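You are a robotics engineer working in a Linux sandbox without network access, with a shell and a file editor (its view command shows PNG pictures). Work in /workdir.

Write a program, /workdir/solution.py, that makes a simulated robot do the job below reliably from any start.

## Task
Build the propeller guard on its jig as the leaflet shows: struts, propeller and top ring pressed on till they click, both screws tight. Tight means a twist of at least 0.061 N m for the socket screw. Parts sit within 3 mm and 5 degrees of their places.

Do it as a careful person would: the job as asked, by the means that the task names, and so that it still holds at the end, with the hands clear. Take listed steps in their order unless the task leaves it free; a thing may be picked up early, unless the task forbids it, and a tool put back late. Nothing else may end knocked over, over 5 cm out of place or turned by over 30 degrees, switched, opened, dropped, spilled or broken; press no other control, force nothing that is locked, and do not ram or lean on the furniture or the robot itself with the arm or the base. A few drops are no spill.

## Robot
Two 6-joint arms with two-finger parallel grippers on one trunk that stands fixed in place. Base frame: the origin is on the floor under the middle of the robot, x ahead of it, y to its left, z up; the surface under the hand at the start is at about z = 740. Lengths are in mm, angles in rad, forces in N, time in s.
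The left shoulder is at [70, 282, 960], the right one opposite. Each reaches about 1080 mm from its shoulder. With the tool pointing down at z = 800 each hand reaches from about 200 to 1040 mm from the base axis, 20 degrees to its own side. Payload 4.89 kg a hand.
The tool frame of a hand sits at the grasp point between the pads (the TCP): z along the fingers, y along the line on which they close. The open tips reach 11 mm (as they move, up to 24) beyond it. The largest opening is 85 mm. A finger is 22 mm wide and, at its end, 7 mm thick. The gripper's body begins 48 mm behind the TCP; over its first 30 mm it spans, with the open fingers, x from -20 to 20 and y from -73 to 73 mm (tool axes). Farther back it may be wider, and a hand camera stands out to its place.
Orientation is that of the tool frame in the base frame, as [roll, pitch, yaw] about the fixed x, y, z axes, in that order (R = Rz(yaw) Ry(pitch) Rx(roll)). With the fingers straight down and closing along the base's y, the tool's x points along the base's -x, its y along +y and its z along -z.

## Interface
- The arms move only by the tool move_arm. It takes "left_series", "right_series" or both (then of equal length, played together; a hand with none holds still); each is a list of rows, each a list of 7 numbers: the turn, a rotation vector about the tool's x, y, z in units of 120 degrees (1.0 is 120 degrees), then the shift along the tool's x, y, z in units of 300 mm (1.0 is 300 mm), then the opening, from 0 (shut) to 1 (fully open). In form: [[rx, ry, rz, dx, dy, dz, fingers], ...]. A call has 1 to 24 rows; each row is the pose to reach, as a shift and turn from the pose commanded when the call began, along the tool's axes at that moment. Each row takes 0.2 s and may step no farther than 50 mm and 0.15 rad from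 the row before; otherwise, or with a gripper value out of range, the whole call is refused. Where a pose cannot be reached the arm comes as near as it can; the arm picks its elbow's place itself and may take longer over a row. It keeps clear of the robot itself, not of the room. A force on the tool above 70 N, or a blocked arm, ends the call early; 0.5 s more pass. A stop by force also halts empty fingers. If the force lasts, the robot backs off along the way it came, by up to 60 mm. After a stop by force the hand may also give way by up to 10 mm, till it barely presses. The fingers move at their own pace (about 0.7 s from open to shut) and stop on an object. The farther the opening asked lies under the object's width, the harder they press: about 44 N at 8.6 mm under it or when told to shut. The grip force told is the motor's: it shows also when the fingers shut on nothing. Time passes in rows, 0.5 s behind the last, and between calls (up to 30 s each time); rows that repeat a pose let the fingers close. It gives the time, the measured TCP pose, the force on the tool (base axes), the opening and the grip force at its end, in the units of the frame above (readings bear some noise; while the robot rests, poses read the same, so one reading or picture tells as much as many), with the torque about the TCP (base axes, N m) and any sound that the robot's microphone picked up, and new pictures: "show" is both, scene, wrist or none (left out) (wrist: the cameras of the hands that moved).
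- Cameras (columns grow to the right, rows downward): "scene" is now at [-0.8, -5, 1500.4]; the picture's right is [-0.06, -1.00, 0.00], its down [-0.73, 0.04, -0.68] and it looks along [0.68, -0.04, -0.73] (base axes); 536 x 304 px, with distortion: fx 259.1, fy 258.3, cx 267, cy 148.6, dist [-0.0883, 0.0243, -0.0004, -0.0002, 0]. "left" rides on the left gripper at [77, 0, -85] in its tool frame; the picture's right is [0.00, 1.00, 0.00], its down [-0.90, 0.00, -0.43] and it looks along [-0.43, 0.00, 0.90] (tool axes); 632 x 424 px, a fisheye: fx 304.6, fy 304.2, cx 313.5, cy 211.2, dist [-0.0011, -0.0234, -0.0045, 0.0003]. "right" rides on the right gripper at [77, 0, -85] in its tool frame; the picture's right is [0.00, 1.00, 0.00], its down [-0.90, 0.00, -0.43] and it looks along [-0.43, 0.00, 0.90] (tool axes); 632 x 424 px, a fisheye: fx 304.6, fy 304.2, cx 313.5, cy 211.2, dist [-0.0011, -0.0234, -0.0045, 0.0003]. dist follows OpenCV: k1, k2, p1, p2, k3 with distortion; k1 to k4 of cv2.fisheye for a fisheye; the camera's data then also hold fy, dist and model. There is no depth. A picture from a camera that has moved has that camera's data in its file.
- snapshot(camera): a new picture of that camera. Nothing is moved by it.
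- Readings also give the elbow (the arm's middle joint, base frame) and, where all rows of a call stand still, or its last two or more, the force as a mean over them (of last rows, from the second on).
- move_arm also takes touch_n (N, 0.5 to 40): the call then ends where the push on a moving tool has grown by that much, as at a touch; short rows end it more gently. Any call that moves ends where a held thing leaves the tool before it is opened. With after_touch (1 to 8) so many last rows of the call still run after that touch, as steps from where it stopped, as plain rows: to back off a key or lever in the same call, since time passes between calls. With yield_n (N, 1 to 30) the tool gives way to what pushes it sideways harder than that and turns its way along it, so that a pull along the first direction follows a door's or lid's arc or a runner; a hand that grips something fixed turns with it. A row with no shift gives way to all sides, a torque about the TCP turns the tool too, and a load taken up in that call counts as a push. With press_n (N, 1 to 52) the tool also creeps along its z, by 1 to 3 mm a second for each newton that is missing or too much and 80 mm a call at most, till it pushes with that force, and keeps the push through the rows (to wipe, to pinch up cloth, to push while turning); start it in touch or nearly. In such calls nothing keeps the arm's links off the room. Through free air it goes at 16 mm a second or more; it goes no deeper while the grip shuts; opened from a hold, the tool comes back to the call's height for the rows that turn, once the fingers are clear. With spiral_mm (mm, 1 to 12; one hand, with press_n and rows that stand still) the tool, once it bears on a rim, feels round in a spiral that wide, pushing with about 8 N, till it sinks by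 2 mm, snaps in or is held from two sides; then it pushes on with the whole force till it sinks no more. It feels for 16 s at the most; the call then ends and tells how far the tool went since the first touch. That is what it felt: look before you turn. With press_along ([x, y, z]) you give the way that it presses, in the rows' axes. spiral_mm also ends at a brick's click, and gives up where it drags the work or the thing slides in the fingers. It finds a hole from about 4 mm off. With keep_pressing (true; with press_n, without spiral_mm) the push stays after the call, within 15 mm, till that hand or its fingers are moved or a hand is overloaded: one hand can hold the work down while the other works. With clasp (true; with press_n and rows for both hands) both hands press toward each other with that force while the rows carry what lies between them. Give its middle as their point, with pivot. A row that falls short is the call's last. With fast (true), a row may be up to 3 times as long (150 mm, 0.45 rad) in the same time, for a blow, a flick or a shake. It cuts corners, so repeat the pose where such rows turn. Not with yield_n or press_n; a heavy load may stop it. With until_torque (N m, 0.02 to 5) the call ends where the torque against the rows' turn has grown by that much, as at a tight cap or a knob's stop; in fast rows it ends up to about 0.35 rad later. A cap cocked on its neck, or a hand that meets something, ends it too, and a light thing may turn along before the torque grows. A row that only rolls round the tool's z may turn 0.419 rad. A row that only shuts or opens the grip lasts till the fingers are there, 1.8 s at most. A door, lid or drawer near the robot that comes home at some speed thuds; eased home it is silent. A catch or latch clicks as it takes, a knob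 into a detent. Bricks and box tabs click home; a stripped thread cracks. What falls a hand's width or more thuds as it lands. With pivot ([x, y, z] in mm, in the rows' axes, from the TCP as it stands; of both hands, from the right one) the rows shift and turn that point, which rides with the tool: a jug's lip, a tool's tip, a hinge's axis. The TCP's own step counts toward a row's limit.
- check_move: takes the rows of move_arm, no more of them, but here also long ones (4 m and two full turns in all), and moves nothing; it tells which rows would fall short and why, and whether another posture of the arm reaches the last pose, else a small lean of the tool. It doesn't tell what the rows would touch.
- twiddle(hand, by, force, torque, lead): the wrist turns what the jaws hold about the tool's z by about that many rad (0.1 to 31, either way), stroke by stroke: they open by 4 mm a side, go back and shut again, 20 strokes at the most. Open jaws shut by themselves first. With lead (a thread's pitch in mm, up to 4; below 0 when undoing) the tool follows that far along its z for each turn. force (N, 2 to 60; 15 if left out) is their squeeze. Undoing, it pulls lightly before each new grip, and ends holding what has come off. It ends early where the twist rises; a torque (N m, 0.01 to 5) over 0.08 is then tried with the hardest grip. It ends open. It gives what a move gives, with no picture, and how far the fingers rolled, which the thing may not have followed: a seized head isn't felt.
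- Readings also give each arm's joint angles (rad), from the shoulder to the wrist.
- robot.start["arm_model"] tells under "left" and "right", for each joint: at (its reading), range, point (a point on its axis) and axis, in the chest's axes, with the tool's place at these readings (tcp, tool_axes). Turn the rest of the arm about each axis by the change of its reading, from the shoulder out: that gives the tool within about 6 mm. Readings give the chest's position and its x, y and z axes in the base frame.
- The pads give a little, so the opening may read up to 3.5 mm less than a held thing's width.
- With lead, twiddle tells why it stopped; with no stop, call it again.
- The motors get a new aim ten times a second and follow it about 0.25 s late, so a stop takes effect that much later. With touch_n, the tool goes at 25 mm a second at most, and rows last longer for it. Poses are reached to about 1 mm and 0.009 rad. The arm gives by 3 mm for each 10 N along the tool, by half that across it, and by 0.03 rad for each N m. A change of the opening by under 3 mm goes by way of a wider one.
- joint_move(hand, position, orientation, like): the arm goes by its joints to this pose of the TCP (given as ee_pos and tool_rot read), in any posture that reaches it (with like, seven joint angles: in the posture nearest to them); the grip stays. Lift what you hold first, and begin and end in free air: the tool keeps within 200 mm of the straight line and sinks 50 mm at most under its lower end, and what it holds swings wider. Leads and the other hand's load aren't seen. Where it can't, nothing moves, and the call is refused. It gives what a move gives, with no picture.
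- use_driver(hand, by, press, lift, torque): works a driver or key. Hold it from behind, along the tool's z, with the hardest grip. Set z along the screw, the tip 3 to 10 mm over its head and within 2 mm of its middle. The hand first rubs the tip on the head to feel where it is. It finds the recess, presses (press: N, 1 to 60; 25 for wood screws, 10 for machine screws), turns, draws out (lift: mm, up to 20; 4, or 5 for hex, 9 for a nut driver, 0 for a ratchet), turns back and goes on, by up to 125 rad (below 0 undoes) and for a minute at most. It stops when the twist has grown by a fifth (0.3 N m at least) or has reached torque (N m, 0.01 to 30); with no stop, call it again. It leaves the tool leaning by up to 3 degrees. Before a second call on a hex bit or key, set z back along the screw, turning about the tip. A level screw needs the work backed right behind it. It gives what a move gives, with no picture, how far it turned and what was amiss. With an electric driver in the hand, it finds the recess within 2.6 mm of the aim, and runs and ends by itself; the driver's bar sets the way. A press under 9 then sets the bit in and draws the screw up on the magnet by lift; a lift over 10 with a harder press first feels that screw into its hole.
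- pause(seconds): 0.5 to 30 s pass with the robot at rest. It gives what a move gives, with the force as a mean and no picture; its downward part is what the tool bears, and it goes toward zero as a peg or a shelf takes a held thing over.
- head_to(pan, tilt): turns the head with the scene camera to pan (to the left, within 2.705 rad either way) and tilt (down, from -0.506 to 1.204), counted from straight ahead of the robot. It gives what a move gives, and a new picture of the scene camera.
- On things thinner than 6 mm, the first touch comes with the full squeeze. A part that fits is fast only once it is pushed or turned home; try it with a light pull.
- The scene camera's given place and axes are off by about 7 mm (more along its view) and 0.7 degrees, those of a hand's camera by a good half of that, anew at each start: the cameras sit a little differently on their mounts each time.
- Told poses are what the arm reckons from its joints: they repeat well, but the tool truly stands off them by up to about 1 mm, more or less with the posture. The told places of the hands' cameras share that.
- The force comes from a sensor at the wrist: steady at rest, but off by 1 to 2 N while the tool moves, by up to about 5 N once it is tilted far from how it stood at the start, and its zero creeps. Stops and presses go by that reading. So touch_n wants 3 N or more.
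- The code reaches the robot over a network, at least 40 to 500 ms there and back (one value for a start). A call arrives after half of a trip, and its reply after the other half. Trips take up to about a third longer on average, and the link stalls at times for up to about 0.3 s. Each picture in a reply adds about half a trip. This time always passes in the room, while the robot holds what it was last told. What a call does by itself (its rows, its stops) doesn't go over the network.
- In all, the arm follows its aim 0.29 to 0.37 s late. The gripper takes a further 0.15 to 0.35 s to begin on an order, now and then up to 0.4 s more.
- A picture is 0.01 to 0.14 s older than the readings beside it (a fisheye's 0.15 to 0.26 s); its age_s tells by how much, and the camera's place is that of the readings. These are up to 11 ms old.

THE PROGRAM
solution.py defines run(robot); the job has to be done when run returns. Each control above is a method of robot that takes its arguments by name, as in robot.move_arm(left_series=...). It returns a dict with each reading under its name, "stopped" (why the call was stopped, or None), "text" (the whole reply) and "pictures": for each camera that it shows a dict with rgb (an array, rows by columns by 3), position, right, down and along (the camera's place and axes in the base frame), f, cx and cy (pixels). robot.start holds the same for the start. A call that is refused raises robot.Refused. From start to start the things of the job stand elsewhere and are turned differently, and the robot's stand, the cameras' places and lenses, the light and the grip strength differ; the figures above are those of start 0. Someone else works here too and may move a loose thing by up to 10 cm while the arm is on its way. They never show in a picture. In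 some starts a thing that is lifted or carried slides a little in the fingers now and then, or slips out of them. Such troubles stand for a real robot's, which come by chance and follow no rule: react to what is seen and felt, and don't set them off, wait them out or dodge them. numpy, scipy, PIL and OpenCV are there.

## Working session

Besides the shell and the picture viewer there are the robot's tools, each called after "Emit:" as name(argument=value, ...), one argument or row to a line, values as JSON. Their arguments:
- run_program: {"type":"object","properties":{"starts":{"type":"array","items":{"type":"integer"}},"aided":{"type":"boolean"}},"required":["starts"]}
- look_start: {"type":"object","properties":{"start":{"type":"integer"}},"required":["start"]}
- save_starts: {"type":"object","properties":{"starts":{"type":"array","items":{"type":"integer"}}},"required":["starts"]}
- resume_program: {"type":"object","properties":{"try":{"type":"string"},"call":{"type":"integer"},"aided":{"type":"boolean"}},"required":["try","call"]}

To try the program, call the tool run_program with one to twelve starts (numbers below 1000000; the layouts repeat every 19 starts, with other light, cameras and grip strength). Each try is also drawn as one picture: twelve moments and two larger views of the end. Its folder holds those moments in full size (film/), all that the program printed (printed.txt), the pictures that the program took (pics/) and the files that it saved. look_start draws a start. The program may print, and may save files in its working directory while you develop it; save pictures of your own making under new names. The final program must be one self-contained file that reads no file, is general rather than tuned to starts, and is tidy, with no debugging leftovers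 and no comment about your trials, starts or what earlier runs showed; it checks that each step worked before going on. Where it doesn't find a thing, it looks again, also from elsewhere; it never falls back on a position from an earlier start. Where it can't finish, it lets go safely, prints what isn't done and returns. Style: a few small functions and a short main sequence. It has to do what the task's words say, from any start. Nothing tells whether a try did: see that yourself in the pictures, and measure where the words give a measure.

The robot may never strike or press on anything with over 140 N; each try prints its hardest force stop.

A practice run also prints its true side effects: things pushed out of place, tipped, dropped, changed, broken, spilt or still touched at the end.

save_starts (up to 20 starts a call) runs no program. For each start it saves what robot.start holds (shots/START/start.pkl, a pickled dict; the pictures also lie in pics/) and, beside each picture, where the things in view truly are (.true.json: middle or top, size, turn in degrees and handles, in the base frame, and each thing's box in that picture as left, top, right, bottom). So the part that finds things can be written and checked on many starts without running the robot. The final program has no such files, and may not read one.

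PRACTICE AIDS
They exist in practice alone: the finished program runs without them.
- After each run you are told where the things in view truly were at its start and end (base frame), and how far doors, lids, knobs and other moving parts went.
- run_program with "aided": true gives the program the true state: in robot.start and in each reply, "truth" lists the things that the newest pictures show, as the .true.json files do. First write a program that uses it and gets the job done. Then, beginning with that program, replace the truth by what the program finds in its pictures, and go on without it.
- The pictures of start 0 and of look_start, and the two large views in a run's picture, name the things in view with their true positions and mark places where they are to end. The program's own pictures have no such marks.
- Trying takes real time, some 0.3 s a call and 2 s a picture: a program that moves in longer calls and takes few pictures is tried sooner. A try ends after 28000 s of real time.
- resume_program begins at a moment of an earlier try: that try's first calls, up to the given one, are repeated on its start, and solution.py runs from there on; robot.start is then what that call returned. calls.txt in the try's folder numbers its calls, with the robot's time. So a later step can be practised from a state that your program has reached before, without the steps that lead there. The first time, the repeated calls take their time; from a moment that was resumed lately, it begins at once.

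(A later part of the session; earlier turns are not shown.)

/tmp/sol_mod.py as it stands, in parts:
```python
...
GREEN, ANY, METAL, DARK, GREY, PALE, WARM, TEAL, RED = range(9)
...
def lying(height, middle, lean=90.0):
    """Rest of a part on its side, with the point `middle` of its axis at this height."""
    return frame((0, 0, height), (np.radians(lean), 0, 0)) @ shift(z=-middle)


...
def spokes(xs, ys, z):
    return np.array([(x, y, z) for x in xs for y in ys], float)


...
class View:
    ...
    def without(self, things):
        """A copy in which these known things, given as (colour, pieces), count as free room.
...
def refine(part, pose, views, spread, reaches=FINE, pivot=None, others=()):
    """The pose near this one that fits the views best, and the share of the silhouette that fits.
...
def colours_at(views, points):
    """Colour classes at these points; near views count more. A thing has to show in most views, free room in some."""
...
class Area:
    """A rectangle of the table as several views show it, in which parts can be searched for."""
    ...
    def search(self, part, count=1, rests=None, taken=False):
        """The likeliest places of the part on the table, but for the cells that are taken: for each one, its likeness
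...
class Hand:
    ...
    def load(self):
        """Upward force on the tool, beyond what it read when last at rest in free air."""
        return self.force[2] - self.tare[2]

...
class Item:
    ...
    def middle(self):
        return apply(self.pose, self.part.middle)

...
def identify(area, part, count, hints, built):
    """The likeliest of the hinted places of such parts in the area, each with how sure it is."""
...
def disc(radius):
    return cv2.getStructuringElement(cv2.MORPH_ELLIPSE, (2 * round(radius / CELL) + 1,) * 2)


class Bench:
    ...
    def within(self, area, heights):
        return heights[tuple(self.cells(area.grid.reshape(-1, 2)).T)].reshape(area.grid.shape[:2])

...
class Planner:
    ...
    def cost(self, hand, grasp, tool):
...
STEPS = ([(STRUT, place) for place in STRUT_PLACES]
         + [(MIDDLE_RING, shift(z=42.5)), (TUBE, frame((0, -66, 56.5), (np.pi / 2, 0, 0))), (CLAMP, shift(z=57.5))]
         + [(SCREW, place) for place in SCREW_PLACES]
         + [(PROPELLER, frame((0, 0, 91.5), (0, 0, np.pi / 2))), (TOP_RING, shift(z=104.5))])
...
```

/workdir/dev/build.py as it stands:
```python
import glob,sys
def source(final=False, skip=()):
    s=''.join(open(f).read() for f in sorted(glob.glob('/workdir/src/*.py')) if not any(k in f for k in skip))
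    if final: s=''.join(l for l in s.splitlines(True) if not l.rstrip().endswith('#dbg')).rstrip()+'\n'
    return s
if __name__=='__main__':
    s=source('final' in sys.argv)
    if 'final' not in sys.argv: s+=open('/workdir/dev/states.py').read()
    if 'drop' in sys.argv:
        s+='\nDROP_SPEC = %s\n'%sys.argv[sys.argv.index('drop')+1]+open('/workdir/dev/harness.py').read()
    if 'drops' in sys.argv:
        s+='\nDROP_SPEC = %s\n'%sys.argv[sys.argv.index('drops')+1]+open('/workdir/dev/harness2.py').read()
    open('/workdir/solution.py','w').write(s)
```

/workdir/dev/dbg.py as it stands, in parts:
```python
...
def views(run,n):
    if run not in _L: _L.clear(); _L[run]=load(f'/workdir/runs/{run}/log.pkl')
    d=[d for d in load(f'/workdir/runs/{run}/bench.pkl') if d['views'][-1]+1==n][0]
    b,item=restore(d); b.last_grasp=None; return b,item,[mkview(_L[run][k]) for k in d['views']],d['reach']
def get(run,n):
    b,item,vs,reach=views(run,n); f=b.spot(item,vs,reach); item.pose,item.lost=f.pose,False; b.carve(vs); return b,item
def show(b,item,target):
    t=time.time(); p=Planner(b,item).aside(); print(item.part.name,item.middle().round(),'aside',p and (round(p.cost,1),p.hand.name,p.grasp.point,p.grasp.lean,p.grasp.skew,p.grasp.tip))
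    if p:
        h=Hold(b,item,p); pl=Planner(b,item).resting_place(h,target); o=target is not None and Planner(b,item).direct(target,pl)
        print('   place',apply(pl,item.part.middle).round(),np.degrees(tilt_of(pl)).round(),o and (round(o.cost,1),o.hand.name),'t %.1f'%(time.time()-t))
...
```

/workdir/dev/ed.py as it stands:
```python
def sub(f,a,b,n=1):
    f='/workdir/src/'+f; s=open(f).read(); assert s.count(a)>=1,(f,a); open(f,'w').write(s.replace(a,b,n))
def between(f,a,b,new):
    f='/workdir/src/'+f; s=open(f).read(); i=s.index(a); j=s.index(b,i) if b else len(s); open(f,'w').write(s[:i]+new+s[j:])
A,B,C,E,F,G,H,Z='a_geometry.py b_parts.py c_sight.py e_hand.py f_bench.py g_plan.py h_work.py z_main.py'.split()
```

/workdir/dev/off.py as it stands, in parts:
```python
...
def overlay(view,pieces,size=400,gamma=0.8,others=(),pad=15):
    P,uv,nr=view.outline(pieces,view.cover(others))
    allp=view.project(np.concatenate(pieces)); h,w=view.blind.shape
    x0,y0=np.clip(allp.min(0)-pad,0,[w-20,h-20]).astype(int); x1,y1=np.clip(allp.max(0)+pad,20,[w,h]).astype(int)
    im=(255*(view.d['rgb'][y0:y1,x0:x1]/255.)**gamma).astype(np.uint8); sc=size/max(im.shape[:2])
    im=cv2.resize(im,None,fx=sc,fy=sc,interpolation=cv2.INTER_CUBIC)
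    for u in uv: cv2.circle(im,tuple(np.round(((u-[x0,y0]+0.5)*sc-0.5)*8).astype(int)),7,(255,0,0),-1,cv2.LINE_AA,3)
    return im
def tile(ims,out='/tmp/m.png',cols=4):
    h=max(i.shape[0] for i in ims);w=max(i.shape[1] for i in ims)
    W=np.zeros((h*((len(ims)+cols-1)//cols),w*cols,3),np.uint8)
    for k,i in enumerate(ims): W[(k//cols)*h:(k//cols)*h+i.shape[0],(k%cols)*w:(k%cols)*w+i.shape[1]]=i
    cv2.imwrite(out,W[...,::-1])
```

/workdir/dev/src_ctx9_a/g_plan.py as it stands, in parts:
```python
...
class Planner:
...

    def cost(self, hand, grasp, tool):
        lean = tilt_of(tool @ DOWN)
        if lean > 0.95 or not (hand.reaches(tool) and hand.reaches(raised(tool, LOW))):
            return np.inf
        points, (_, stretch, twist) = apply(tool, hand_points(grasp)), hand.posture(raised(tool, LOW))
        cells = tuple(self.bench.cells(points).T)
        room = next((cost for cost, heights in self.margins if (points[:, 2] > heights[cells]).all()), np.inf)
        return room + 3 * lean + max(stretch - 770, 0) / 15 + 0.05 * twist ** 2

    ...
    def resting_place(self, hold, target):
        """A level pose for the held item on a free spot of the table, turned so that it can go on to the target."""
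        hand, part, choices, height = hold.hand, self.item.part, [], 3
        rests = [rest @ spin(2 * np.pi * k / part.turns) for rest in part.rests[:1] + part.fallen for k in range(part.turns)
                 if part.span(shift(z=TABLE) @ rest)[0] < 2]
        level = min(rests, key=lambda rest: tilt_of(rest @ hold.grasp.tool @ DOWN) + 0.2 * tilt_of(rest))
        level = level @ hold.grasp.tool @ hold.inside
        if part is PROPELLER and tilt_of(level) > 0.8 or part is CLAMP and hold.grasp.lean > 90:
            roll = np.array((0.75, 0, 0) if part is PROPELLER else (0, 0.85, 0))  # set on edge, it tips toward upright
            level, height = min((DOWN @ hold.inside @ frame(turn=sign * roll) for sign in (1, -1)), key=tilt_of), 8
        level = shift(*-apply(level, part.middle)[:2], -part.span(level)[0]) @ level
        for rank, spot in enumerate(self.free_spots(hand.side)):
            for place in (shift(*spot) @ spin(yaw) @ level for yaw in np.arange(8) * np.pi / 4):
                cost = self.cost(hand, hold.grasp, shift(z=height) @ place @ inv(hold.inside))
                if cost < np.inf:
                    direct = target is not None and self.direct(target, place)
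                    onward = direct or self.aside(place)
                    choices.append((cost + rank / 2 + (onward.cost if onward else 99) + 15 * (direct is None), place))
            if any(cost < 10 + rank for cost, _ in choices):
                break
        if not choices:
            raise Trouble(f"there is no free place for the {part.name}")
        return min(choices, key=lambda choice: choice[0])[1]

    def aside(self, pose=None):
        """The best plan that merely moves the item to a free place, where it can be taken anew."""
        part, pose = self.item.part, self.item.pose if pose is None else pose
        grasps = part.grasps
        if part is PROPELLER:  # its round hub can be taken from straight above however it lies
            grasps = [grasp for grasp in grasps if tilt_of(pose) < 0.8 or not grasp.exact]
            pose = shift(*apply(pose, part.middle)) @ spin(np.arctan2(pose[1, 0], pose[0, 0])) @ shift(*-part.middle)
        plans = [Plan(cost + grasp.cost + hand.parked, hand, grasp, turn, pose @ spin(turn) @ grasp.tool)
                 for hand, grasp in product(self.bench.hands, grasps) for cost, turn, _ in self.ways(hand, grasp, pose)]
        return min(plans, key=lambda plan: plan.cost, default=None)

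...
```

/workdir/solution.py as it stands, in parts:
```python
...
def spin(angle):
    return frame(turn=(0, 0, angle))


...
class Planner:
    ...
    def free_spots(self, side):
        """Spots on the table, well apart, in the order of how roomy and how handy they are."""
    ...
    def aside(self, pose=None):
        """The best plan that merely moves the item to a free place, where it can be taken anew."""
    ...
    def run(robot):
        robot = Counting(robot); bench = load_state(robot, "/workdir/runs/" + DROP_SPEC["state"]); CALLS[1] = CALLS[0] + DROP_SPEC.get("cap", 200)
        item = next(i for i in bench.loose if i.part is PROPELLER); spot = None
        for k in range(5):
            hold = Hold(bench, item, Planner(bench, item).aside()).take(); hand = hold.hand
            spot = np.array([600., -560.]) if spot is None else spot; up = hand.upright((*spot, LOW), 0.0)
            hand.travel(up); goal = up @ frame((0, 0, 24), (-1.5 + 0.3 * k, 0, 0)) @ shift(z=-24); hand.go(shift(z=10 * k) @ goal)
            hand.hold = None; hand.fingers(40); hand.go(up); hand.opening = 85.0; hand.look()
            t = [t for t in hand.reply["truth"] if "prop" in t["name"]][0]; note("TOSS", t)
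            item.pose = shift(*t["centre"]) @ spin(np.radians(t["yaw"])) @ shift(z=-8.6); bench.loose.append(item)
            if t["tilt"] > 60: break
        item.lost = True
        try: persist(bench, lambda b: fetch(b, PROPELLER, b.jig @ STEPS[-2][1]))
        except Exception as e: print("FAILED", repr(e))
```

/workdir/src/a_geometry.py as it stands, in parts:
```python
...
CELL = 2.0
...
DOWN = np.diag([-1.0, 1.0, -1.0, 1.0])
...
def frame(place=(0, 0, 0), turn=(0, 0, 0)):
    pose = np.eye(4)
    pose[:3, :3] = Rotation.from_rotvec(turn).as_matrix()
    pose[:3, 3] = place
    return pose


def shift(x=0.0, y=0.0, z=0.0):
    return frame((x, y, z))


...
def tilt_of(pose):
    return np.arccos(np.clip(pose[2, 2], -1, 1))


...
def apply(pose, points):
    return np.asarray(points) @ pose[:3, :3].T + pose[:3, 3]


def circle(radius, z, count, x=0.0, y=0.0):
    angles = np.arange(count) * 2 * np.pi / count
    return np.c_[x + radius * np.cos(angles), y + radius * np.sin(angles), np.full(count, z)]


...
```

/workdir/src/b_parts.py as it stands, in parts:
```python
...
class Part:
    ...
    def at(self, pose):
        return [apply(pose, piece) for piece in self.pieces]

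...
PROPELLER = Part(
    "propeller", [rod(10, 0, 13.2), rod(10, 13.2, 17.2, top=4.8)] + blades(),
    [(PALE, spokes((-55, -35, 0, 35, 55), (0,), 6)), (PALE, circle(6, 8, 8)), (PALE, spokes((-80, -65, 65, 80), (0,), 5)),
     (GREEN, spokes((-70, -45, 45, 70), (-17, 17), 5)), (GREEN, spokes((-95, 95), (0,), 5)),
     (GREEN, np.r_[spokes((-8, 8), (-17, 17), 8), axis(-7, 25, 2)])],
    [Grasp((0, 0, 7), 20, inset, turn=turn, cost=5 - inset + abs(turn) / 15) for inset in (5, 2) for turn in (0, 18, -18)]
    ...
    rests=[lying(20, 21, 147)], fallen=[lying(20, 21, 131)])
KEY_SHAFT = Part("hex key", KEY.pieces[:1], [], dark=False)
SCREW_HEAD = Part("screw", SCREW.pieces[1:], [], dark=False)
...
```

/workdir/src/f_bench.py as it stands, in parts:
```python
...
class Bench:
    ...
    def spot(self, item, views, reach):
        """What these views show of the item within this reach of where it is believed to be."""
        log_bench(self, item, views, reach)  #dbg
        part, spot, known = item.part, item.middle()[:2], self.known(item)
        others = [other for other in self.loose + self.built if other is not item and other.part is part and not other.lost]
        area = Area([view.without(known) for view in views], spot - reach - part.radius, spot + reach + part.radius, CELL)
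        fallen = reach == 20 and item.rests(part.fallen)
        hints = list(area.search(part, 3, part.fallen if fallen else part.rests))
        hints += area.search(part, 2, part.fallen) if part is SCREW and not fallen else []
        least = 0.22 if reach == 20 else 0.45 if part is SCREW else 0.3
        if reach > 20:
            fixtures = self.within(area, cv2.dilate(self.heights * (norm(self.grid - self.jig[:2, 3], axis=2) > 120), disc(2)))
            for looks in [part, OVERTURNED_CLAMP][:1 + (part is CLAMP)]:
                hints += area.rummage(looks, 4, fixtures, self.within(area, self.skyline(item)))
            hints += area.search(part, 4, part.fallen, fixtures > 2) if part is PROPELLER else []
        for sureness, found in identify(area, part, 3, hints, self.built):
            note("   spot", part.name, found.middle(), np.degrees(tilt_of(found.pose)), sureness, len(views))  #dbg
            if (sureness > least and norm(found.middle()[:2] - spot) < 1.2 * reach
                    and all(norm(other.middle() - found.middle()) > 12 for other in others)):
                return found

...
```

```bash
cd /workdir/runs; d=$(ls -d 0*_start100 | tail -1); grep -v "bore" $d/notes.txt | cut -c1-170; cd ../dev; python - <<E
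import pickle
f=open('/workdir/runs/$d/log.pkl','rb'); i=0
while True:
    try: d=pickle.load(f)
    except EOFError: break
    print(i,[(x['centre'],x['tilt']) for x in d['truth'] if 'prop' in x['name']], end='; '); i+=1
E
```

```text
[0] plan propeller right 0.12 (0, 0, 7) 0.0 0.0 aside
[1] take propeller [ 675.  -380.7  755.5] 0.89 [ 0.18 -0.33  0.14]
[1] grip propeller 22.7 [0.  0.2 0.1] [-0.34 -0.01  0.38]
[2] TOSS {'name': 'white propeller', 'centre': [624.0, -486.0, 752.0], 'size': [178.0, 20.0, 17.0], 'yaw': 152.0, 'tilt': 7, 'foot_top_z': [735.0, 769.0]}
[2] plan propeller right 3.0 (0, 0, 7) 0.0 0.0 aside
[3] take propeller [ 625.5 -486.7  751.9] 0.55 [ 1.53 -0.74 -0.1 ]
[3] grip propeller 20.3 [0.1 0.2 0.2] [-0.21  0.25 -0.14]
[4] TOSS {'name': 'white propeller', 'centre': [638.0, -513.0, 748.0], 'size': [178.0, 20.0, 17.0], 'yaw': 134.0, 'tilt': 180, 'foot_top_z': [740.0, 757.0]}
[8]    spot propeller [ 637.93 -513.65  748.46] 179.58 0.73 4
[10]    spot propeller [ 637.84 -513.33  750.76] 178.95 0.69 2
[10] plan propeller right 8.01 (0, 0, 11) 0.0 0.0 aside
[11] take propeller [ 637.5 -512.9  750.9] 0.81 [-0.38  0.48  0.15]
[11] grip propeller 20.0 [0.6 0.3 0.4] [-0.32  0.3  -0.09]
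[13]    spot propeller [ 742.55 -437.35  750.93] 139.75 0.4 2
[13] plan propeller right 8.0 (0, 0, 11) 0.0 0.0 aside
[14] take propeller [ 742.8 -437.3  751.2] 0.9 [0.22 0.04 0.3 ]
[14] grip propeller 4.5 [ 0.4  1.9 12.7] [-0.95  0.51 -7.12]
[14] TROUBLE the fingers missed the propeller
[18]    spot propeller [ 744.03 -432.07  748.67] 179.38 0.74 4
[20]    spot propeller [ 744.08 -432.23  748.84] 179.76 0.53 2
[20] plan propeller right 9.01 (0, 0, 11) 0.0 0.0 aside
[21] take propeller [ 744.2 -432.2  749.2] 0.71 [ 0.13 -0.01  0.37]
[21] grip propeller 19.2 [ 0.5  0.6 -0.1] [-0.46  0.19 -0.29]
[23]    spot propeller [ 744.62 -444.55  749.12] 178.36 0.69 2
[23] plan propeller right 9.0 (0, 0, 11) 0.0 0.0 aside
[24] take propeller [ 745.3 -444.4  749.4] 0.78 [0.74 0.15 0.31]
[24] grip propeller 19.2 [ 0.1  0.3 -0.5] [ 0.22  0.58 -0.16]
[26]    spot propeller [ 744.48 -434.32  749.37] 179.56 0.7 2
[26] plan propeller right 9.0 (0, 0, 11) 0.0 0.0 aside
[27] take propeller [ 745.  -434.3  749.6] 0.89 [0.53 0.04 0.23]
[27] grip propeller 18.9 [0.1 0.5 0.6] [ 0.17 -0.35 -0.13]
0 [([675.0, -380.0, 754.0], 25)]; 1 [([624.0, -486.0, 752.0], 7)]; 2 [([624.0, -486.0, 752.0], 7)]; 3 [([638.0, -513.0, 748.0], 180)]; 4 [([638.0, -513.0, 748.0], 180)]; 5 [([638.0, -513.0, 748.0], 180)]; 6 [([638.0, -513.0, 748.0], 180)]; 7 [([638.0, -513.0, 748.0], 180)]; 8 [([638.0, -513.0, 748.0], 180)]; 9 [([638.0, -513.0, 748.0], 180)]; 10 [([638.0, -513.0, 748.0], 180)]; 11 [([743.0, -438.0, 750.0], 141)]; 12 [([743.0, -438.0, 750.0], 141)]; 13 [([743.0, -438.0, 750.0], 141)]; 14 [([744.0, -432.0, 748.0], 180)]; 15 [([744.0, -432.0, 748.0], 180)]; 16 [([744.0, -432.0, 748.0], 180)]; 17 [([744.0, -432.0, 748.0], 180)]; 18 [([744.0, -432.0, 748.0], 180)]; 19 [([744.0, -432.0, 748.0], 180)]; 20 [([744.0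, -432.0, 748.0], 180)]; 21 [([745.0, -444.0, 748.0], 180)]; 22 [([745.0, -444.0, 748.0], 180)]; 23 [([745.0, -444.0, 748.0], 180)]; 24 [([745.0, -434.0, 748.0], 180)]; 25 [([745.0, -434.0, 748.0], 180)]; 26 [([745.0, -434.0, 748.0], 180)]; 
```

```bash
cd /workdir/dev; cat > /tmp/x.py <<'E'
from ed import *
sub(G,'''    def cost(self, hand, grasp, tool):
        lean = tilt_of(tool @ DOWN)
        if lean > 0.95 or''','''    def cost(self, hand, grasp, tool, most_lean=0.95):
        lean = tilt_of(tool @ DOWN)
        if lean > most_lean or''')
sub(G,'''            roll = np.array((0.75, 0, 0) if part is PROPELLER else (0, 0.85, 0))  # set on edge, it tips toward upright
            level, height = min((DOWN @ hold.inside @ frame(turn=sign * roll) for sign in (1, -1)), key=tilt_of), 8
''','''            roll, height = ((1.3, 0, 0), 55) if part is PROPELLER else ((0, 0.85, 0), 8)  # let go on edge, it tips over
            level = min((DOWN @ hold.inside @ frame(turn=np.multiply(roll, sign)) for sign in (1, -1)), key=tilt_of)
''')
sub(G,'''                cost = self.cost(hand, hold.grasp, shift(z=height) @ place @ inv(hold.inside))''','''                cost = self.cost(hand, hold.grasp, shift(z=height) @ place @ inv(hold.inside), 0.95 + height / 100)''')
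E
python - < /tmp/x.py; sed -n 30,90p ../src/a_geometry.py; sed -n 1,25p ../src/b_parts.py; sed -n 92,162p ../src/b_parts.py
```

```text
    """A step cannot be done."""


# ---------------------------------------------------------------- poses and shapes

def frame(place=(0, 0, 0), turn=(0, 0, 0)):
    pose = np.eye(4)
    pose[:3, :3] = Rotation.from_rotvec(turn).as_matrix()
    pose[:3, 3] = place
    return pose


def shift(x=0.0, y=0.0, z=0.0):
    return frame((x, y, z))


def spin(angle):
    return frame(turn=(0, 0, angle))


def raised(pose, height):
    return shift(z=max(height - pose[2, 3], 0.0)) @ pose


def turn_of(pose):
    return Rotation.from_matrix(pose[:3, :3]).as_rotvec()


def tilt_of(pose):
    return np.arccos(np.clip(pose[2, 2], -1, 1))


def rolled_level(pose):
    """The pose, turned about its own z till its x is level."""
    return pose @ spin(np.arctan2(-pose[2, 0], pose[2, 1]))


def apply(pose, points):
    return np.asarray(points) @ pose[:3, :3].T + pose[:3, 3]


def circle(radius, z, count, x=0.0, y=0.0):
    angles = np.arange(count) * 2 * np.pi / count
    return np.c_[x + radius * np.cos(angles), y + radius * np.sin(angles), np.full(count, z)]


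def rod(radius, z0, z1, x=0.0, y=0.0, top=None):
    return np.r_[circle(radius, z0, 24, x, y), circle(top or radius, z1, 24, x, y)]


def box(x0, x1, y0, y1, z0, z1):
    return np.array(list(product((x0, x1), (y0, y1), (z0, z1))), float)


def hoop(thickness):
    """A flat guard ring, as convex pieces."""
    rims = np.stack([circle(r, z, 60) for r in (94, 108) for z in (0, thickness)], 1)
    return list(np.concatenate([rims, np.roll(rims, 1, 0)], 1))


# ---------------------------------------------------------------- the parts and the hand

GREEN, ANY, METAL, DARK, GREY, PALE, WARM, TEAL, RED = range(9)
HOLES = circle(101, 0, 6)[:, :2]
MISSES = np.r_[np.zeros((2, 3)), circle(0.9, 0, 4), circle(1.8, 0, 8)]


def fingertip(opening):
    """How far the fingertips reach beyond the TCP."""
    return np.interp(opening, (20, 40, 72, 85), (24, 22, 15, 11))


def hand_boxes(shut, opened):
    """The room that the gripper takes in the tool frame while its opening lies between these two."""
    tip, near, far = fingertip(shut), shut / 2, opened / 2
    knuckle = 64 + opened / 8
    finger = [(11, far + 7, tip - 6, tip), (11, far + 12, tip - 38, tip - 6), (20, far + 22, tip - 45, tip - 38),
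              (20, min(far + 34, 75), tip - 60, tip - 45), (20, knuckle, -49, min(tip - 60, -40))]
    boxes = [box(-x, x, side * near, side * y, z0, z1) for x, y, z0, z1 in finger for side in (1, -1)]
    return boxes + [box(-20, 20, -knuckle, knuckle, -90, -48)]


@dataclass(eq=False)
def axis(z0, z1, count):
    return np.linspace((0, 0, z0), (0, 0, z1), count)


def sleeve(radius, z0, z1, count):
    return np.concatenate([circle(radius, z, 8) for z in np.linspace(z0, z1, count)])


def spokes(xs, ys, z):
    return np.array([(x, y, z) for x in xs for y in ys], float)


def blades():
    stations = ((9, 5.3), (18, 6.6), (30, 9.4), (45, 9.8), (60, 8.6), (75, 6.5), (85, 3.7), (89, 0.9))
    cuts = [[(r, half * np.cos(0.4 - r / 318), 5 + half * np.sin(0.4 - r / 318) + skin)
             for half in (-chord, chord) for skin in (-0.6, 0.6)] for r, chord in stations]
    return [np.array(a + b) * (side, side, 1) for a, b in zip(cuts, cuts[1:]) for side in (1, -1)]


def handle():
    corner = np.concatenate([circle(5 * np.cos(a), 5 * np.sin(a), 8) for a in np.linspace(-1.57, 1.57, 5)])
    return np.concatenate([corner + point for point in box(-25.6, 25.6, -2.7, 2.7, 91.6, 97.4)])


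BAND = hoop(2.5) + [rod(9.5, 0, 2.5, x, y) for x, y in HOLES]
BESIDE_BAND = np.r_[circle(86, 1, 18), circle(117, 1, 18)]
LOWER_RING = Part(
    "lower ring", BAND + [rod(8, 0, 11.7, x, y) for x, y in HOLES],
    [(DARK, circle(101, 1, 24)), (WARM, np.r_[circle(84, 0, 18), circle(40, 0, 6)]), (GREEN, circle(128, -8, 18))],
    rests=[shift(z=8.5)], turns=72)
STRUT = Part(
    "strut", [rod(4, 0, 8), rod(6.5, 8, 39), rod(4.5, 39, 101), rod(3, 101, 108), rod(3, 108, 110, top=2)],
    [(GREY, axis(3, 56, 6)), (GREY, axis(64, 107, 5)), (GREY, axis(11, 105, 2))]
    + [(GREEN, axis(20, 100, 5) + (x, 0, 0)) for x in (-13, 13)],
    [Grasp((0, 0, 70), 9, 14, lean=lean, cost=abs(lean) / 15) for lean in (0, 15, -15)]
    + [Grasp((0, 0, z), 9 if z > 39 else 13, 3.3, lean=-45, aside=-7.7, cost=5) for z in (30, 55, 70, 85)]
    + [Grasp((0, 0, z), 9 if z > 39 else 13, 2.5, lean=side + lean, aside=-lean / 5.5, exact=False,
             cost=abs(z - 50) / 20 + lean / 15) for z in (20, 52, 70, 90) for side in (90, -90) for lean in (0, 30)],
    rests=[shift(z=7)], fallen=[lying(5.6, 55, 91.5)], turns=24, clicks=True, dark=False)
MIDDLE_RING = Part(
    "middle ring", BAND + [box(-96, 96, -6, 6, 0, 2.5), box(-11, 11, -96, 96, 0, 2.5), box(-36, 36, -20, 20, 0, 15),
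                           box(-12, 12, -107, -95, 0, 14.5)],
    [(DARK, circle(101, 1, 24)), (GREEN, BESIDE_BAND), (DARK, spokes((-28, 28), (-13, 13), 12)),
     (DARK, np.r_[spokes((-80, -60, 60, 80), (0,), 1), spokes((-7, 7), (-75, -45, 45, 75), 1)]),
     (GREEN, np.r_[spokes((-75, 75), (-13, 13), 1), spokes((-19, 19), (-70, 70), 1)])],
    [Grasp((0, 0, 9), 72, 4.3, turn=turn, lean=lean, cost=abs(lean) / 10)
     for turn in (90, 270) for lean in (0, 8, -8, 16, -16)]
    + [Grasp((x, 0, 10), 40, 4, turn=turn, lean=lean, aside=lean / 4, exact=False, cost=4 + abs(lean) / 10)
       for x in (17, -17, 25, -25) for turn in (0, 180) for lean in (0, 8, -8, 20, -20)]
    + [Grasp((0, -101, 9), 24, 4, turn=turn, lean=lean, exact=False, cost=9) for turn in (90, 270) for lean in (0, 15, -15)])
TUBE = Part(
    "tube", [rod(8, -85, 65), rod(12, 65, 85)],
    [(DARK, axis(-78, 58, 10)), (WARM, axis(69, 81, 3)), (GREEN, sleeve(22, -60, 60, 3)), (DARK, axis(-82, 61, 2)),
     (GREEN, axis(-91, 93, 2))],
    [Grasp((0, 0, z), 16, inset, lean=side * (90 + lean), cost=abs(lean) / 10 + (z < 0) + 2 * (inset < 5))
     for z in (15, -15) for inset in (6.5, 3.5) for side in (1, -1) for lean in (0, 15, -15)]
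    + [Grasp((0, 0, z), 24 if z > 65 else 16, 4, lean=lean, cost=abs(z) / 15, exact=False)
       for z in (50, 75, 82, -45, -60, -70, -80) for lean in (90, -90)],
    rests=[lying(10, 0, 88.5), lying(20, 0)], turns=36, wobble=0.03, drop=3.5, dark=False)
CLAMP = Part(
    "motor clamp", [box(-36, 36, -20, 20, 0, 12), rod(17.4, 12, 33), rod(2.5, 33, 42.5)],
    [(ANY, spokes((-31, -22, 22, 31), (-15, 15), 10)), (TEAL, circle(15, 28, 12)),
     (GREEN, np.r_[spokes((-44, 44), (-12, 12), 4), spokes((-26, 26), (-28, 28), 4)])],
    [Grasp((0, 0, 23), 34.8, 8.5 - abs(lean) / 6, turn=turn, lean=lean, cost=abs(lean) / 10)
     for turn in (0, 45, 90, 135) for lean in (0, 15, -15)]
    + [Grasp((0, 0, 25), 34.8, 3.5, turn=turn, lean=-45, aside=-4, exact=False, cost=4) for turn in (0, 90)]
    + [Grasp((0, 0, 26), 34.8, 6, turn=turn, lean=lean, exact=False, cost=12)
       for turn in (0, 45, 90, 135) for lean in (90, -90)]
    + [Grasp((x, 0, 7), 40, 6, lean=lean, exact=False, cost=lean / 6) for x in (18, 0) for lean in range(105, 181, 15)],
    fallen=[lying(19.5, 12, 97)], turns=2, loose_turn=0.05, dark=False)
SCREW = Part(
```

```bash
cd /workdir/dev; cat > /tmp/x.py <<'E'
from ed import *
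between(G,'        for rank, spot in enumerate(self.free_spots(hand.side)):','            if any(cost < 10','''        for rank, spot in enumerate(self.free_spots(hand.side)):
            for place in (shift(*spot) @ spin(yaw) @ level for yaw in np.arange(8) * np.pi / 4):
                over = shift(z=height) @ place
                cost = self.cost(hand, hold.grasp, over @ inv(hold.inside), 0.95 + height / 100)
                if cost < np.inf:
                    direct = target is not None and self.direct(target, place)
                    onward = direct or self.aside(place)
                    choices.append((cost + rank / 2 + (onward.cost if onward else 99) + 15 * (direct is None), over))
''')
E
python - < /tmp/x.py; python build.py drop '{"state":"043_start100/state_1.pkl","tasks":[],"steps":{},"cap":160,"toss":1}'; sed -i 's/-1.5 + 0.3 \* k/-1.2 - 0.1 * k/' ../solution.py
```

```text
(no output)
```

Emit:
resume_program(
  try="043_start100",
  call=42,
  aided=true,
)

```text
start 100: the program ran to its end; ended at 631 s after 123 calls; force stops 0; side effects: none; picture: runs/048_start100/film.png
truly, at the start (base frame, mm): spoked middle ring middle [733.0, 140.0, 751.0], turned -90.0 degrees; carbon arm tube middle [567.0, -112.0, 750.0], turned -90.0 degrees; motor clamp middle [581.0, -247.0, 761.0], turned -66.0 degrees; guard strut middle [593.0, 308.0, 802.0], turned -90.0 degrees; guard strut middle [593.0, 262.0, 802.0], turned -90.0 degrees; guard strut middle [593.0, 217.0, 802.0], turned -90.0 degrees; guard strut middle [593.0, 172.0, 802.0], turned -90.0 degrees; guard strut middle [593.0, 127.0, 802.0], turned -90.0 degrees; guard strut middle [593.0, 82.0, 802.0], turned -90.0 degrees; socket screw middle [546.0, 23.0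, 750.0], turned -18.0 degrees; white propeller middle [675.0, -380.0, 754.0], turned 81.0 degrees; top guard ring middle [743.0, -440.0, 747.0], turned -90.0 degrees; lower guard ring middle [763.0, -100.0, 754.0], turned -90.0 degrees; red hex key middle [885.0, -272.0, 797.0], turned -90.0 degrees
truly, at the end (base frame, mm): spoked middle ring middle [733.0, 140.0, 751.0], turned -90.0 degrees; carbon arm tube middle [567.0, -112.0, 750.0], turned -90.0 degrees; motor clamp middle [581.0, -247.0, 761.0], turned -66.0 degrees; guard strut middle [593.0, 262.0, 802.0], turned -90.0 degrees; guard strut middle [593.0, 217.0, 802.0], turned -90.0 degrees; guard strut middle [593.0, 172.0, 802.0], turned -90.0 degrees; guard strut middle [593.0, 127.0, 802.0], turned -90.0 degrees; guard strut middle [593.0, 82.0, 802.0], turned -90.0 degrees; socket screw middle [877.0, 157.0, 750.0], turned -149.0 degrees; socket screw middle [546.0, 23.0, 750.0], turned -18.0 degrees; white propeller middle [648.0, -462.0, 752.0], turned -180.0 degrees; top guard ring middle [743.0, -440.0, 747.0], turned -90.0 degrees; lower guard ring middle [763.0, -100.0, 754.0], turned -90.0 degrees; red hex key middle [885.0, -272.0, 797.0], turned -90.0 degrees
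FAILED Hopeless('no propeller can be found and taken')
```

```bash
cd /workdir/runs; d=$(ls -d 0*_start100 | tail -1); grep -v "bore" $d/notes.txt | cut -c1-170; cd ../dev; python - <<E
import pickle
f=open('/workdir/runs/$d/log.pkl','rb'); i=0
while True:
    try: d=pickle.load(f)
    except EOFError: break
    print(i,[(x['tilt']) for x in d['truth'] if 'prop' in x['name']], end='; '); i+=1
E
python build.py final; awk 'length>120' ../solution.py | wc -l; awk 'length>130' ../solution.py | wc -l; wc ../solution.py
```

```text
[0] plan propeller right 0.12 (0, 0, 7) 0.0 0.0 aside
[1] take propeller [ 675.1 -380.7  755.4] 0.88 [ 0.3  -0.3   0.11]
[1] grip propeller 22.7 [0.4 0.3 0. ] [-0.25  0.24  0.08]
[2] TOSS {'name': 'white propeller', 'centre': [648.0, -462.0, 752.0], 'size': [178.0, 20.0, 17.0], 'yaw': -180.0, 'tilt': 90, 'foot_top_z': [737.0, 768.0]}
[6]    spot propeller [ 647.41 -461.62  752.23] 0.61 0.03 4
[6]    spot propeller [ 549.64 -628.74  811.83] 47.62 0.02 4
[6]    spot propeller [ 514.19 -542.93  750.59] 16.82 0.02 4
[6] inspect failed propeller [ 648. -462.  752.]
[26]    spot propeller [657.79  65.5  843.65] 128.75 0.12 4
[26]    spot propeller [972.36   5.12 755.8 ] 25.39 0.1 4
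[26]    spot propeller [959.51  44.98 749.98] 89.98 0.03 4
[26] inspect failed propeller [ 763.04 -100.15  757.1 ]
[28]    spot propeller [588.35 -95.32 757.81] 7.39 0.06 2
[28]    spot propeller [590.19 -68.07 752.55] 14.75 0.03 2
[28]    spot propeller [ 511.67 -114.93  751.2 ] 17.13 0.01 2
[30]    spot propeller [ 589.7  -106.06  750.04] 3.3 0.03 4
[30]    spot propeller [558.83  54.43 856.42] 66.37 0.03 4
[30]    spot propeller [ 587.71 -134.12  756.56] 28.62 0.02 4
[30] inspect failed propeller [ 589.1  -106.49  754.48]
[50]    spot propeller [974.03  15.59 749.3 ] 4.14 0.07 4
[50]    spot propeller [ 593.98 -142.84  754.86] 27.76 0.06 4
[50]    spot propeller [944.15 -70.02 821.09] 66.55 0.04 4
[50] inspect failed propeller [ 763.04 -100.15  757.1 ]
[52]    spot propeller [584.31 174.18 758.46] 66.51 0.03 2
[52]    spot propeller [587.64 150.11 755.34] 32.84 0.03 2
[52]    spot propeller [592.37 198.9  751.83] 46.09 0.02 2
[54]    spot propeller [591.12 145.92 748.63] 0.08 0.03 4
[54]    spot propeller [592.38 218.33 752.97] 19.37 0.02 4
[54]    spot propeller [592.73 244.95 756.58] 0.44 0.02 4
[54] inspect failed propeller [588.3  176.02 751.95]
[56]    spot propeller [ 589.25 -110.33  751.51] 12.86 0.04 2
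[56]    spot propeller [588.38 -85.57 747.85] 6.2 0.02 2
[56]    spot propeller [588.28 -62.47 752.67] 26.29 0.01 2
[58]    spot propeller [ 590.1  -103.51  748.83] 3.28 0.03 4
[58]    spot propeller [ 585.75 -133.89  754.57] 8.43 0.03 4
[58]    spot propeller [590.89 -70.09 750.4 ] 2.15 0.02 4
[58] inspect failed propeller [585.79 -98.87 756.01]
0 [25]; 1 [90]; 2 [90]; 3 [90]; 4 [90]; 5 [90]; 6 [90]; 7 [90]; 8 [90]; 9 [90]; 10 [90]; 11 [90]; 12 [90]; 13 [90]; 14 [90]; 15 [90]; 16 [90]; 17 [90]; 18 [90]; 19 [90]; 20 [90]; 21 [90]; 22 [90]; 23 [90]; 24 [90]; 25 [90]; 26 [90]; 27 [90]; 28 [90]; 29 [90]; 30 [90]; 31 [90]; 32 [90]; 33 [90]; 34 [90]; 35 [90]; 36 [90]; 37 [90]; 38 [90]; 39 [90]; 40 [90]; 41 [90]; 42 [90]; 43 [90]; 44 [90]; 45 [90]; 46 [90]; 47 [90]; 48 [90]; 49 [90]; 50 [90]; 51 [90]; 52 [90]; 53 [90]; 54 [90]; 55 [90]; 56 [90]; 57 [90]; 32
2
 1629 10790 85673 ../solution.py
```

```bash
cd /workdir/dev; python build.py; cat > /tmp/x.py <<'E'
from dbg import *
b,item,vs,reach=views('048_start100',6)
known=b.known(item); spot=item.middle()[:2]
area=Area([v.without(known) for v in vs],spot-120,spot+120,CELL)
for sc,poses in area.search(PROPELLER,3,PROPELLER.fallen): print(sc,[(apply(p,PROPELLER.middle).round(),np.degrees(tilt_of(p)).round(),np.degrees(np.arctan2(p[1,0],p[0,0])).round()) for p in poses])
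print([ (r[:3,:3].round(1).tolist(), r[:3,3].round(1)) for r in PROPELLER.fallen])
ims=[]
for s in (1,-1):
    p=frame((648,-462,752),(s*np.pi/2,0,0))@shift(z=-8.6)
    q,sh=refine(PROPELLER,p,vs,(3,3,4,.15,.15,.1)); print(s,sh,apply(q,PROPELLER.middle))
    print([round(float(colours_at(area.views,apply(q,pts))[:,c].mean()),2) for c,pts in PROPELLER.marks])
    ims+=[overlay(v,PROPELLER.at(q),300) for v in vs]
tile(ims,cols=4)
E
python - < /tmp/x.py; sed -n 86,91p ../src/b_parts.py
```

```text
0.50574934 [(array([ 640., -466.,  750.]), np.float64(90.0), np.float64(-45.0)), (array([ 652., -462.,  751.]), np.float64(143.0), np.float64(-29.0)), (array([ 646., -464.,  749.]), np.float64(180.0), np.float64(138.0))]
0.35496 [(array([ 600., -430.,  750.]), np.float64(90.0), np.float64(-42.0)), (array([ 600., -432.,  751.]), np.float64(143.0), np.float64(-39.0)), (array([ 600., -424.,  749.]), np.float64(180.0), np.float64(135.0))]
0.34400663 [(array([ 610., -458.,  750.]), np.float64(90.0), np.float64(-77.0)), (array([ 614., -458.,  751.]), np.float64(143.0), np.float64(-64.0)), (array([ 610., -460.,  749.]), np.float64(180.0), np.float64(109.0))]
[([[1.0, 0.0, 0.0], [0.0, 0.0, -1.0], [0.0, 1.0, 0.0]], array([ 0. ,  8.6, 10. ])), ([[1.0, 0.0, 0.0], [0.0, -0.8, -0.6], [0.0, 0.6, -0.8]], array([ 0. ,  5.2, 17.9])), ([[1.0, 0.0, 0.0], [0.0, -1.0, -0.0], [0.0, 0.0, -1.0]], array([ 0. ,  0. , 17.2]))]
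1 0.7571162007505098 [ 648.   -462.43  753.4 ]
[0.51, 1.0, 0.21, 0.86, 1.0, 0.57]
-1 0.33618484812693006 [ 648.18 -460.29  753.34]
[0.23, 1.0, 0.0, 1.0, 1.0, 0.29]

def lying(height, middle, lean=90.0):
    """Rest of a part on its side, with the point `middle` of its axis at this height."""
    return frame((0, 0, height), (np.radians(lean), 0, 0)) @ shift(z=-middle)
```

View /tmp/m.png

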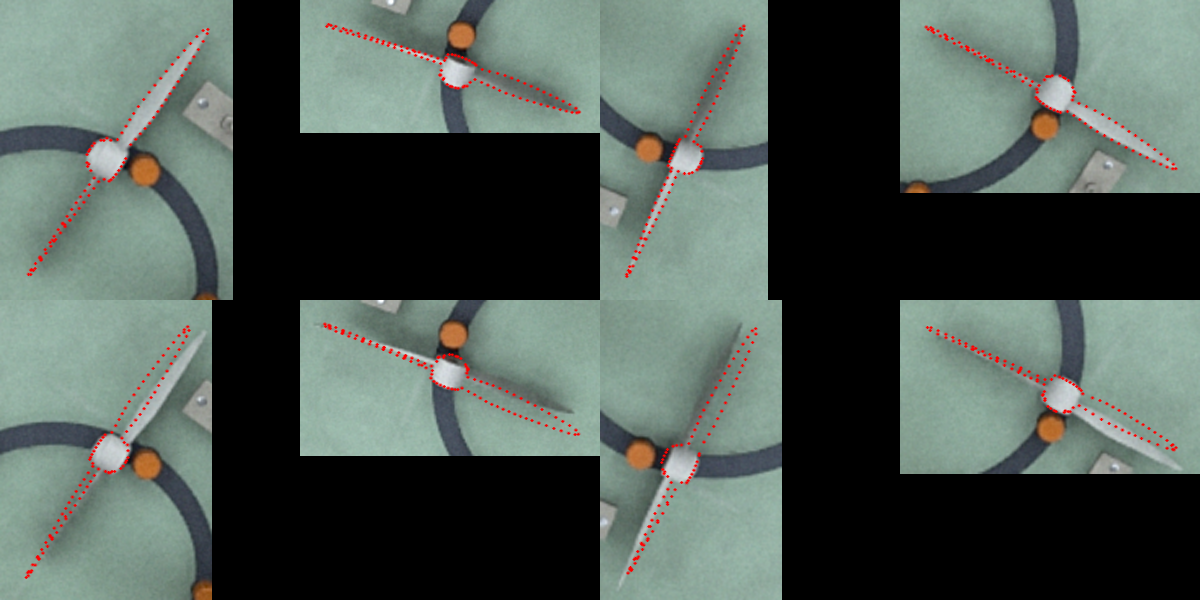

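```bash
cd /workdir/dev; cat > /tmp/x.py <<'E'
from ed import *
sub(B,'''KEY_SHAFT =''','''PROPELLER_ON_EDGE = replace(
    PROPELLER, marks=[(PALE, circle(6, 8, 8)), *((ANY, spokes(side * np.arange(20, 80, 10), (0,), 5)) for side in (1, -1)),
                      (GREEN, np.concatenate([spokes((-70, -45, 45, 70), (0,), z) for z in (-6, 16)]))],
    rests=[lying(11, 8.6)])
KEY_SHAFT =''')
sub(F,'''            hints += area.search(part, 4, part.fallen, fixtures > 2) if part is PROPELLER else []
''','''            if part is PROPELLER:
                hints += [*area.search(part, 3, part.fallen, fixtures > 2), *area.search(PROPELLER_ON_EDGE, 2, None, fixtures > 2)]
''')
E
python - < /tmp/x.py; python build.py; python t8.py 048_start100 6 | grep -v bore; cat > /tmp/x.py <<'E'
from dbg import *
b,item=get('048_start100',6); T=b.jig@STEPS[-2][1]
show(b,item,T)
E
python - < /tmp/x.py
```

```text
== 6 propeller [ 648. -462.  752.] 130
   spot propeller [ 647.41 -461.62  752.23] 0.61 0.03 4
   spot propeller [ 549.64 -628.74  811.83] 47.62 0.02 4
   spot propeller [ 514.19 -542.93  750.59] 16.82 0.02 4Traceback (most recent call last):
  File "<stdin>", line 2, in <module>
  File "/workdir/dev/dbg.py", line 9, in get
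    b,item,vs,reach=views(run,n); f=b.spot(item,vs,reach); item.pose,item.lost=f.pose,False; b.carve(vs); return b,item
                                                                               ^^^^^^
AttributeError: 'NoneType' object has no attribute 'pose'
```

```bash
cd /workdir/dev; cat > /tmp/x.py <<'E'
from dbg import *
b,item,vs,reach=views('048_start100',6)
known=b.known(item); spot=item.middle()[:2]
area=Area([v.without(known) for v in vs],spot-120,spot+120,CELL)
for sc,poses in area.search(PROPELLER_ON_EDGE,3): print(sc,[(apply(p,PROPELLER.middle).round(),np.degrees(tilt_of(p)).round(),np.degrees(np.arctan2(p[1,0],p[0,0])).round()) for p in poses])
p=frame((648,-462.4,753),(np.pi/2,0,0))@shift(z=-8.6)
print([round(float(colours_at(area.views,apply(p,pts))[:,c].mean()),2) for c,pts in PROPELLER_ON_EDGE.marks])
fixtures=b.within(area, cv2.dilate(b.heights * (norm(b.grid - b.jig[:2, 3], axis=2) > 120), disc(2)))
i=np.unravel_index(norm(area.grid-(648,-454),axis=2).argmin(),fixtures.shape); print(fixtures[i[0]-5:i[0]+5,i[1]-8:i[1]+5])
E
python - < /tmp/x.py
```

```text
0.6603186 [(array([ 646., -464.,  751.]), np.float64(90.0), np.float64(0.0))]
0.4381475 [(array([ 600., -434.,  751.]), np.float64(90.0), np.float64(-68.0))]
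0.38311878 [(array([ 622., -456.,  751.]), np.float64(90.0), np.float64(180.0))]
[1.0, 0.4, 0.7, 1.0]
[[0. 0. 0. 0. 0. 0. 0. 0. 0. 0. 0. 0. 0.]
 [0. 0. 0. 0. 0. 0. 0. 0. 0. 0. 0. 0. 0.]
 [0. 0. 0. 0. 0. 0. 0. 0. 0. 0. 0. 0. 0.]
 [0. 0. 0. 0. 0. 0. 0. 0. 0. 0. 0. 0. 0.]
 [0. 0. 0. 0. 0. 0. 0. 0. 0. 0. 0. 0. 0.]
 [0. 0. 0. 0. 0. 0. 0. 0. 0. 0. 0. 0. 0.]
 [0. 0. 0. 0. 0. 0. 0. 0. 0. 0. 0. 0. 0.]
 [0. 0. 0. 0. 0. 0. 0. 0. 0. 0. 0. 0. 0.]
 [0. 0. 0. 0. 0. 0. 0. 0. 0. 0. 0. 0. 0.]
 [0. 0. 0. 0. 0. 0. 0. 0. 0. 0. 0. 0. 0.]]
```

```bash
cd /workdir/dev; cat > /tmp/x.py <<'E'
from dbg import *
b,item,vs,reach=views('048_start100',6)
known=b.known(item); spot=item.middle()[:2]
area=Area([v.without(known) for v in vs],spot-220,spot+220,CELL)
fixtures=b.within(area, cv2.dilate(b.heights * (norm(b.grid - b.jig[:2, 3], axis=2) > 120), disc(2)))
H=list(area.search(PROPELLER_ON_EDGE,3,None,fixtures>2))
for sc,poses in H: print(sc,[(apply(p,PROPELLER.middle).round(),np.degrees(tilt_of(p)).round(),np.degrees(np.arctan2(p[1,0],p[0,0])).round()) for p in poses])
for s,it in identify(area,PROPELLER,3,H,b.built): print(s,it.middle(),tilt_of(it.pose))
E
python - < /tmp/x.py
```

```text
0.7894555 [(array([ 514., -454.,  751.]), np.float64(90.0), np.float64(-90.0))]
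0.78903735 [(array([ 514., -490.,  751.]), np.float64(90.0), np.float64(-90.0))]
0.78882486 [(array([ 516., -606.,  751.]), np.float64(90.0), np.float64(-90.0))]
0.020795927113402498 [ 519.61 -606.73  757.97] 1.56993170024179
0.01576867569170852 [ 515.37 -496.22  749.94] 1.5706166622394544
0.011488963154486612 [ 515.41 -456.43  749.94] 1.5700433248524057
```

```bash
cd /workdir/dev; cat > /tmp/x.py <<'E'
from ed import *
sub(F,'''                hints += [*area.search(part, 3, part.fallen, fixtures > 2), *area.search(PROPELLER_ON_EDGE, 2, None, fixtures > 2)]
''','''                taken = (fixtures > 2) | (self.within(area, self.table) == 0)
                hints += [*area.search(part, 3, part.fallen, taken), *area.search(PROPELLER_ON_EDGE, 3, taken=taken)]
''')
E
python - < /tmp/x.py; python build.py; cat > /tmp/x.py <<'E'
from dbg import *
b,item=get('048_start100',6); T=b.jig@STEPS[-2][1]; print(np.degrees(tilt_of(item.pose)))
show(b,item,T)
b,item=get('043_start95',128); T=b.jig@STEPS[-2][1]; print(np.degrees(tilt_of(item.pose)))
show(b,item,T)
E
python - < /tmp/x.py; python build.py final; awk 'length>120 {print FILENAME": "FNR": "$0}' ../src/*.py | grep -v "#dbg" | cut -c1-175
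```

```text
89.36090385085126
propeller [ 648. -462.  753.] aside (np.float64(14.6), 'right', (0, 0, 11), 0.0, 0.0, 0.0)
../src/b_parts.py: 141:     + [Grasp((0, -101, 9), 24, 4, turn=turn, lean=lean, exact=False, cost=9) for turn in (90, 270) for lean in (0, 15, -15)])
../src/b_parts.py: 167:     + [Grasp((0, 0, 18.5), 8.5, 1, aside=5, exact=False, cost=6), Grasp((0, 0, 18.5), 8.5, 2.4, lean=-42, aside=-8.8, exact=False)]
../src/b_parts.py: 176:     [(PALE, spokes((-55, -35, 0, 35, 55), (0,), 6)), (PALE, circle(6, 8, 8)), (PALE, spokes((-80, -65, 65, 80), (0,), 5)),
../src/b_parts.py: 179:     [Grasp((0, 0, 7), 20, inset, turn=turn, cost=5 - inset + abs(turn) / 15) for inset in (5, 2) for turn in (0, 18, -18)]
../src/b_parts.py: 182:     fallen=[lying(10, 8.6), lying(11, 8.6, 143), lying(8.6, 8.6, 180)], turns=2, wobble=0.15, loose_turn=0.1, clicks=True,
../src/b_parts.py: 198:     + [Grasp((0, 0, 20), 4.3, 12, turn=turn, lean=lean, exact=False, cost=9) for turn in (0, 60, 120) for lean in (180, 150)],
../src/b_parts.py: 208:     PROPELLER, marks=[(PALE, circle(6, 8, 8)), *((ANY, spokes(side * np.arange(20, 80, 10), (0,), 5)) for side in (1, -1)),
../src/c_sight.py: 70:         return local[:, :2] * (ray * np.polyval([*terms[::-1], 1], ray * ray) / radius)[:, None] * self.focal + self.centre
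../src/c_sight.py: 156:         measure = brightening if part.dark else hue_change if part.face or part.fallen and tilt_of(pose) > 1 else contrast
../src/c_sight.py: 162:             matches.append((apply(inv(pose), points[found]), (pixels + normals * np.c_[offsets])[found], normals[found]))
../src/c_sight.py: 196:     total, weights, count = np.zeros((len(points), RED + 1), np.float32), np.full(len(points), 1e-3, np.float32), np.float32(0)
../src/c_sight.py: 211:         changes = np.array(list(product(np.arange(-4, 5) * step, np.arange(-4, 5) * step, np.linspace(-span, span, 21))))
../src/c_sight.py: 309:         origin, pitch, random = np.r_[self.grid[0, 0], TABLE - 4], np.r_[self.cell, self.cell, 4], np.random.default_rng(0)
../src/c_sight.py: 331:             spots = np.c_[np.unravel_index(np.searchsorted(odds, random.uniform(0, odds[-1], number)), volume.shape[1:])]
../src/e_hand.py: 114:         self.play([shift(*place) @ self.aim for place in places], press_n=force, press_along=list(-self.aim[2, :3]), **options)
../src/f_bench.py: 20:         return any(abs(tilt_of(self.pose) - tilt_of(way)) + abs((self.pose - way)[2, 3] - TABLE) / 50 < slack for way in ways)
../src/f_bench.py: 37:              for twist, height, aside in ((-2.6, 190, 0), (-1.3, 200, 45), (0, 160, -45), (1.3, 170, 45), (2.6, 200, -45))]
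../src/f_bench.py: 170:         spots = np.array([(30, 130), (-150, 110), (-260, 220), (-260, 370), (-130, 460), (30, 430), (0, 280), (150, 220)]) + aside
../src/f_bench.py: 192:         self.loose += [item for sureness, item in identify(area, part, missing + 1, hints, self.built) if sureness > 0.05]
../src/f_bench.py: 215:                            if sureness > 0.08 and not (count > 1 and crowded[tuple(self.cells(item.middle()[None])[0])])][:count]
../src/f_bench.py: 234:         return np.clip(np.rint((points[:, :2] - self.grid[0, 0]) / CELL), 0, np.array(self.heights.shape) - 1).astype(np.int32)
../src/f_bench.py: 244:         return np.maximum(self.heights, self.relief([item for item in self.loose + self.built if item is not without and not item.lost]))
../src/f_bench.py: 282:         others = [other for other in self.loose + self.built if other is not item and other.part is part and not other.lost]
../src/f_bench.py: 283:         area = Area([view.without(known) for view in views], spot - reach - part.radius, spot + reach + part.radius, CELL)
../src/f_bench.py: 289:             fixtures = self.within(area, cv2.dilate(self.heights * (norm(self.grid - self.jig[:2, 3], axis=2) > 120), disc(2)))
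../src/g_plan.py: 8:     boxes = hand_boxes(grasp.width, grasp.opening) + [box(60, 98, -22, 22, -122, -78), box(-55, -20, -25, 25, -127, -80),
../src/g_plan.py: 18:     """The item, counted as turned by `turn` about its axis, is taken with the tool at `pick` and brought to `target`."""
../src/g_plan.py: 32:         self.margins = [(cost, TABLE + 1 + cv2.dilate(self.skyline + (self.skyline > 0) * np.float32(margin / 3), disc(margin)))
../src/g_plan.py: 70:         costs = norm(spots - jig - (-60, 200 * side), axis=1) + 10 * np.maximum(max(self.item.part.radius + 20, 55) - room, 0)
../src/g_plan.py: 79:         rests = [rest @ spin(2 * np.pi * k / part.turns) for rest in part.rests[:1] + part.fallen for k in range(part.turns)
../src/g_plan.py: 120:             cost = self.cost(hand, grasp, start) + self.cost(hand, grasp, end) + 30 * crowding[track][-1] / crowding[track][0]
../src/h_work.py: 172:         for item in sorted(items, key=lambda item: (item.tries, not item.lost, item.rests(part.rests), item.middle()[1])):
../src/h_work.py: 203:     """Lays the item on a free spot, or rolls it toward one, and looks at it there. False if there is no room for that."""Traceback (most recent call last):
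  File "<stdin>", line 3, in <module>
  File "/workdir/dev/dbg.py", line 13, in show
    h=Hold(b,item,p); pl=Planner(b,item).resting_place(h,target); o=target is not None and Planner(b,item).direct(target,pl)
                         ~~~~~~~~~~~~~~~~~~~~~~~~~~~~~^^^^^^^^^^
  File "/tmp/sol_mod.py", line 1225, in resting_place
    raise Trouble(f"there is no free place for the {part.name}")
sol_mod.Trouble: there is no free place for the propeller
```

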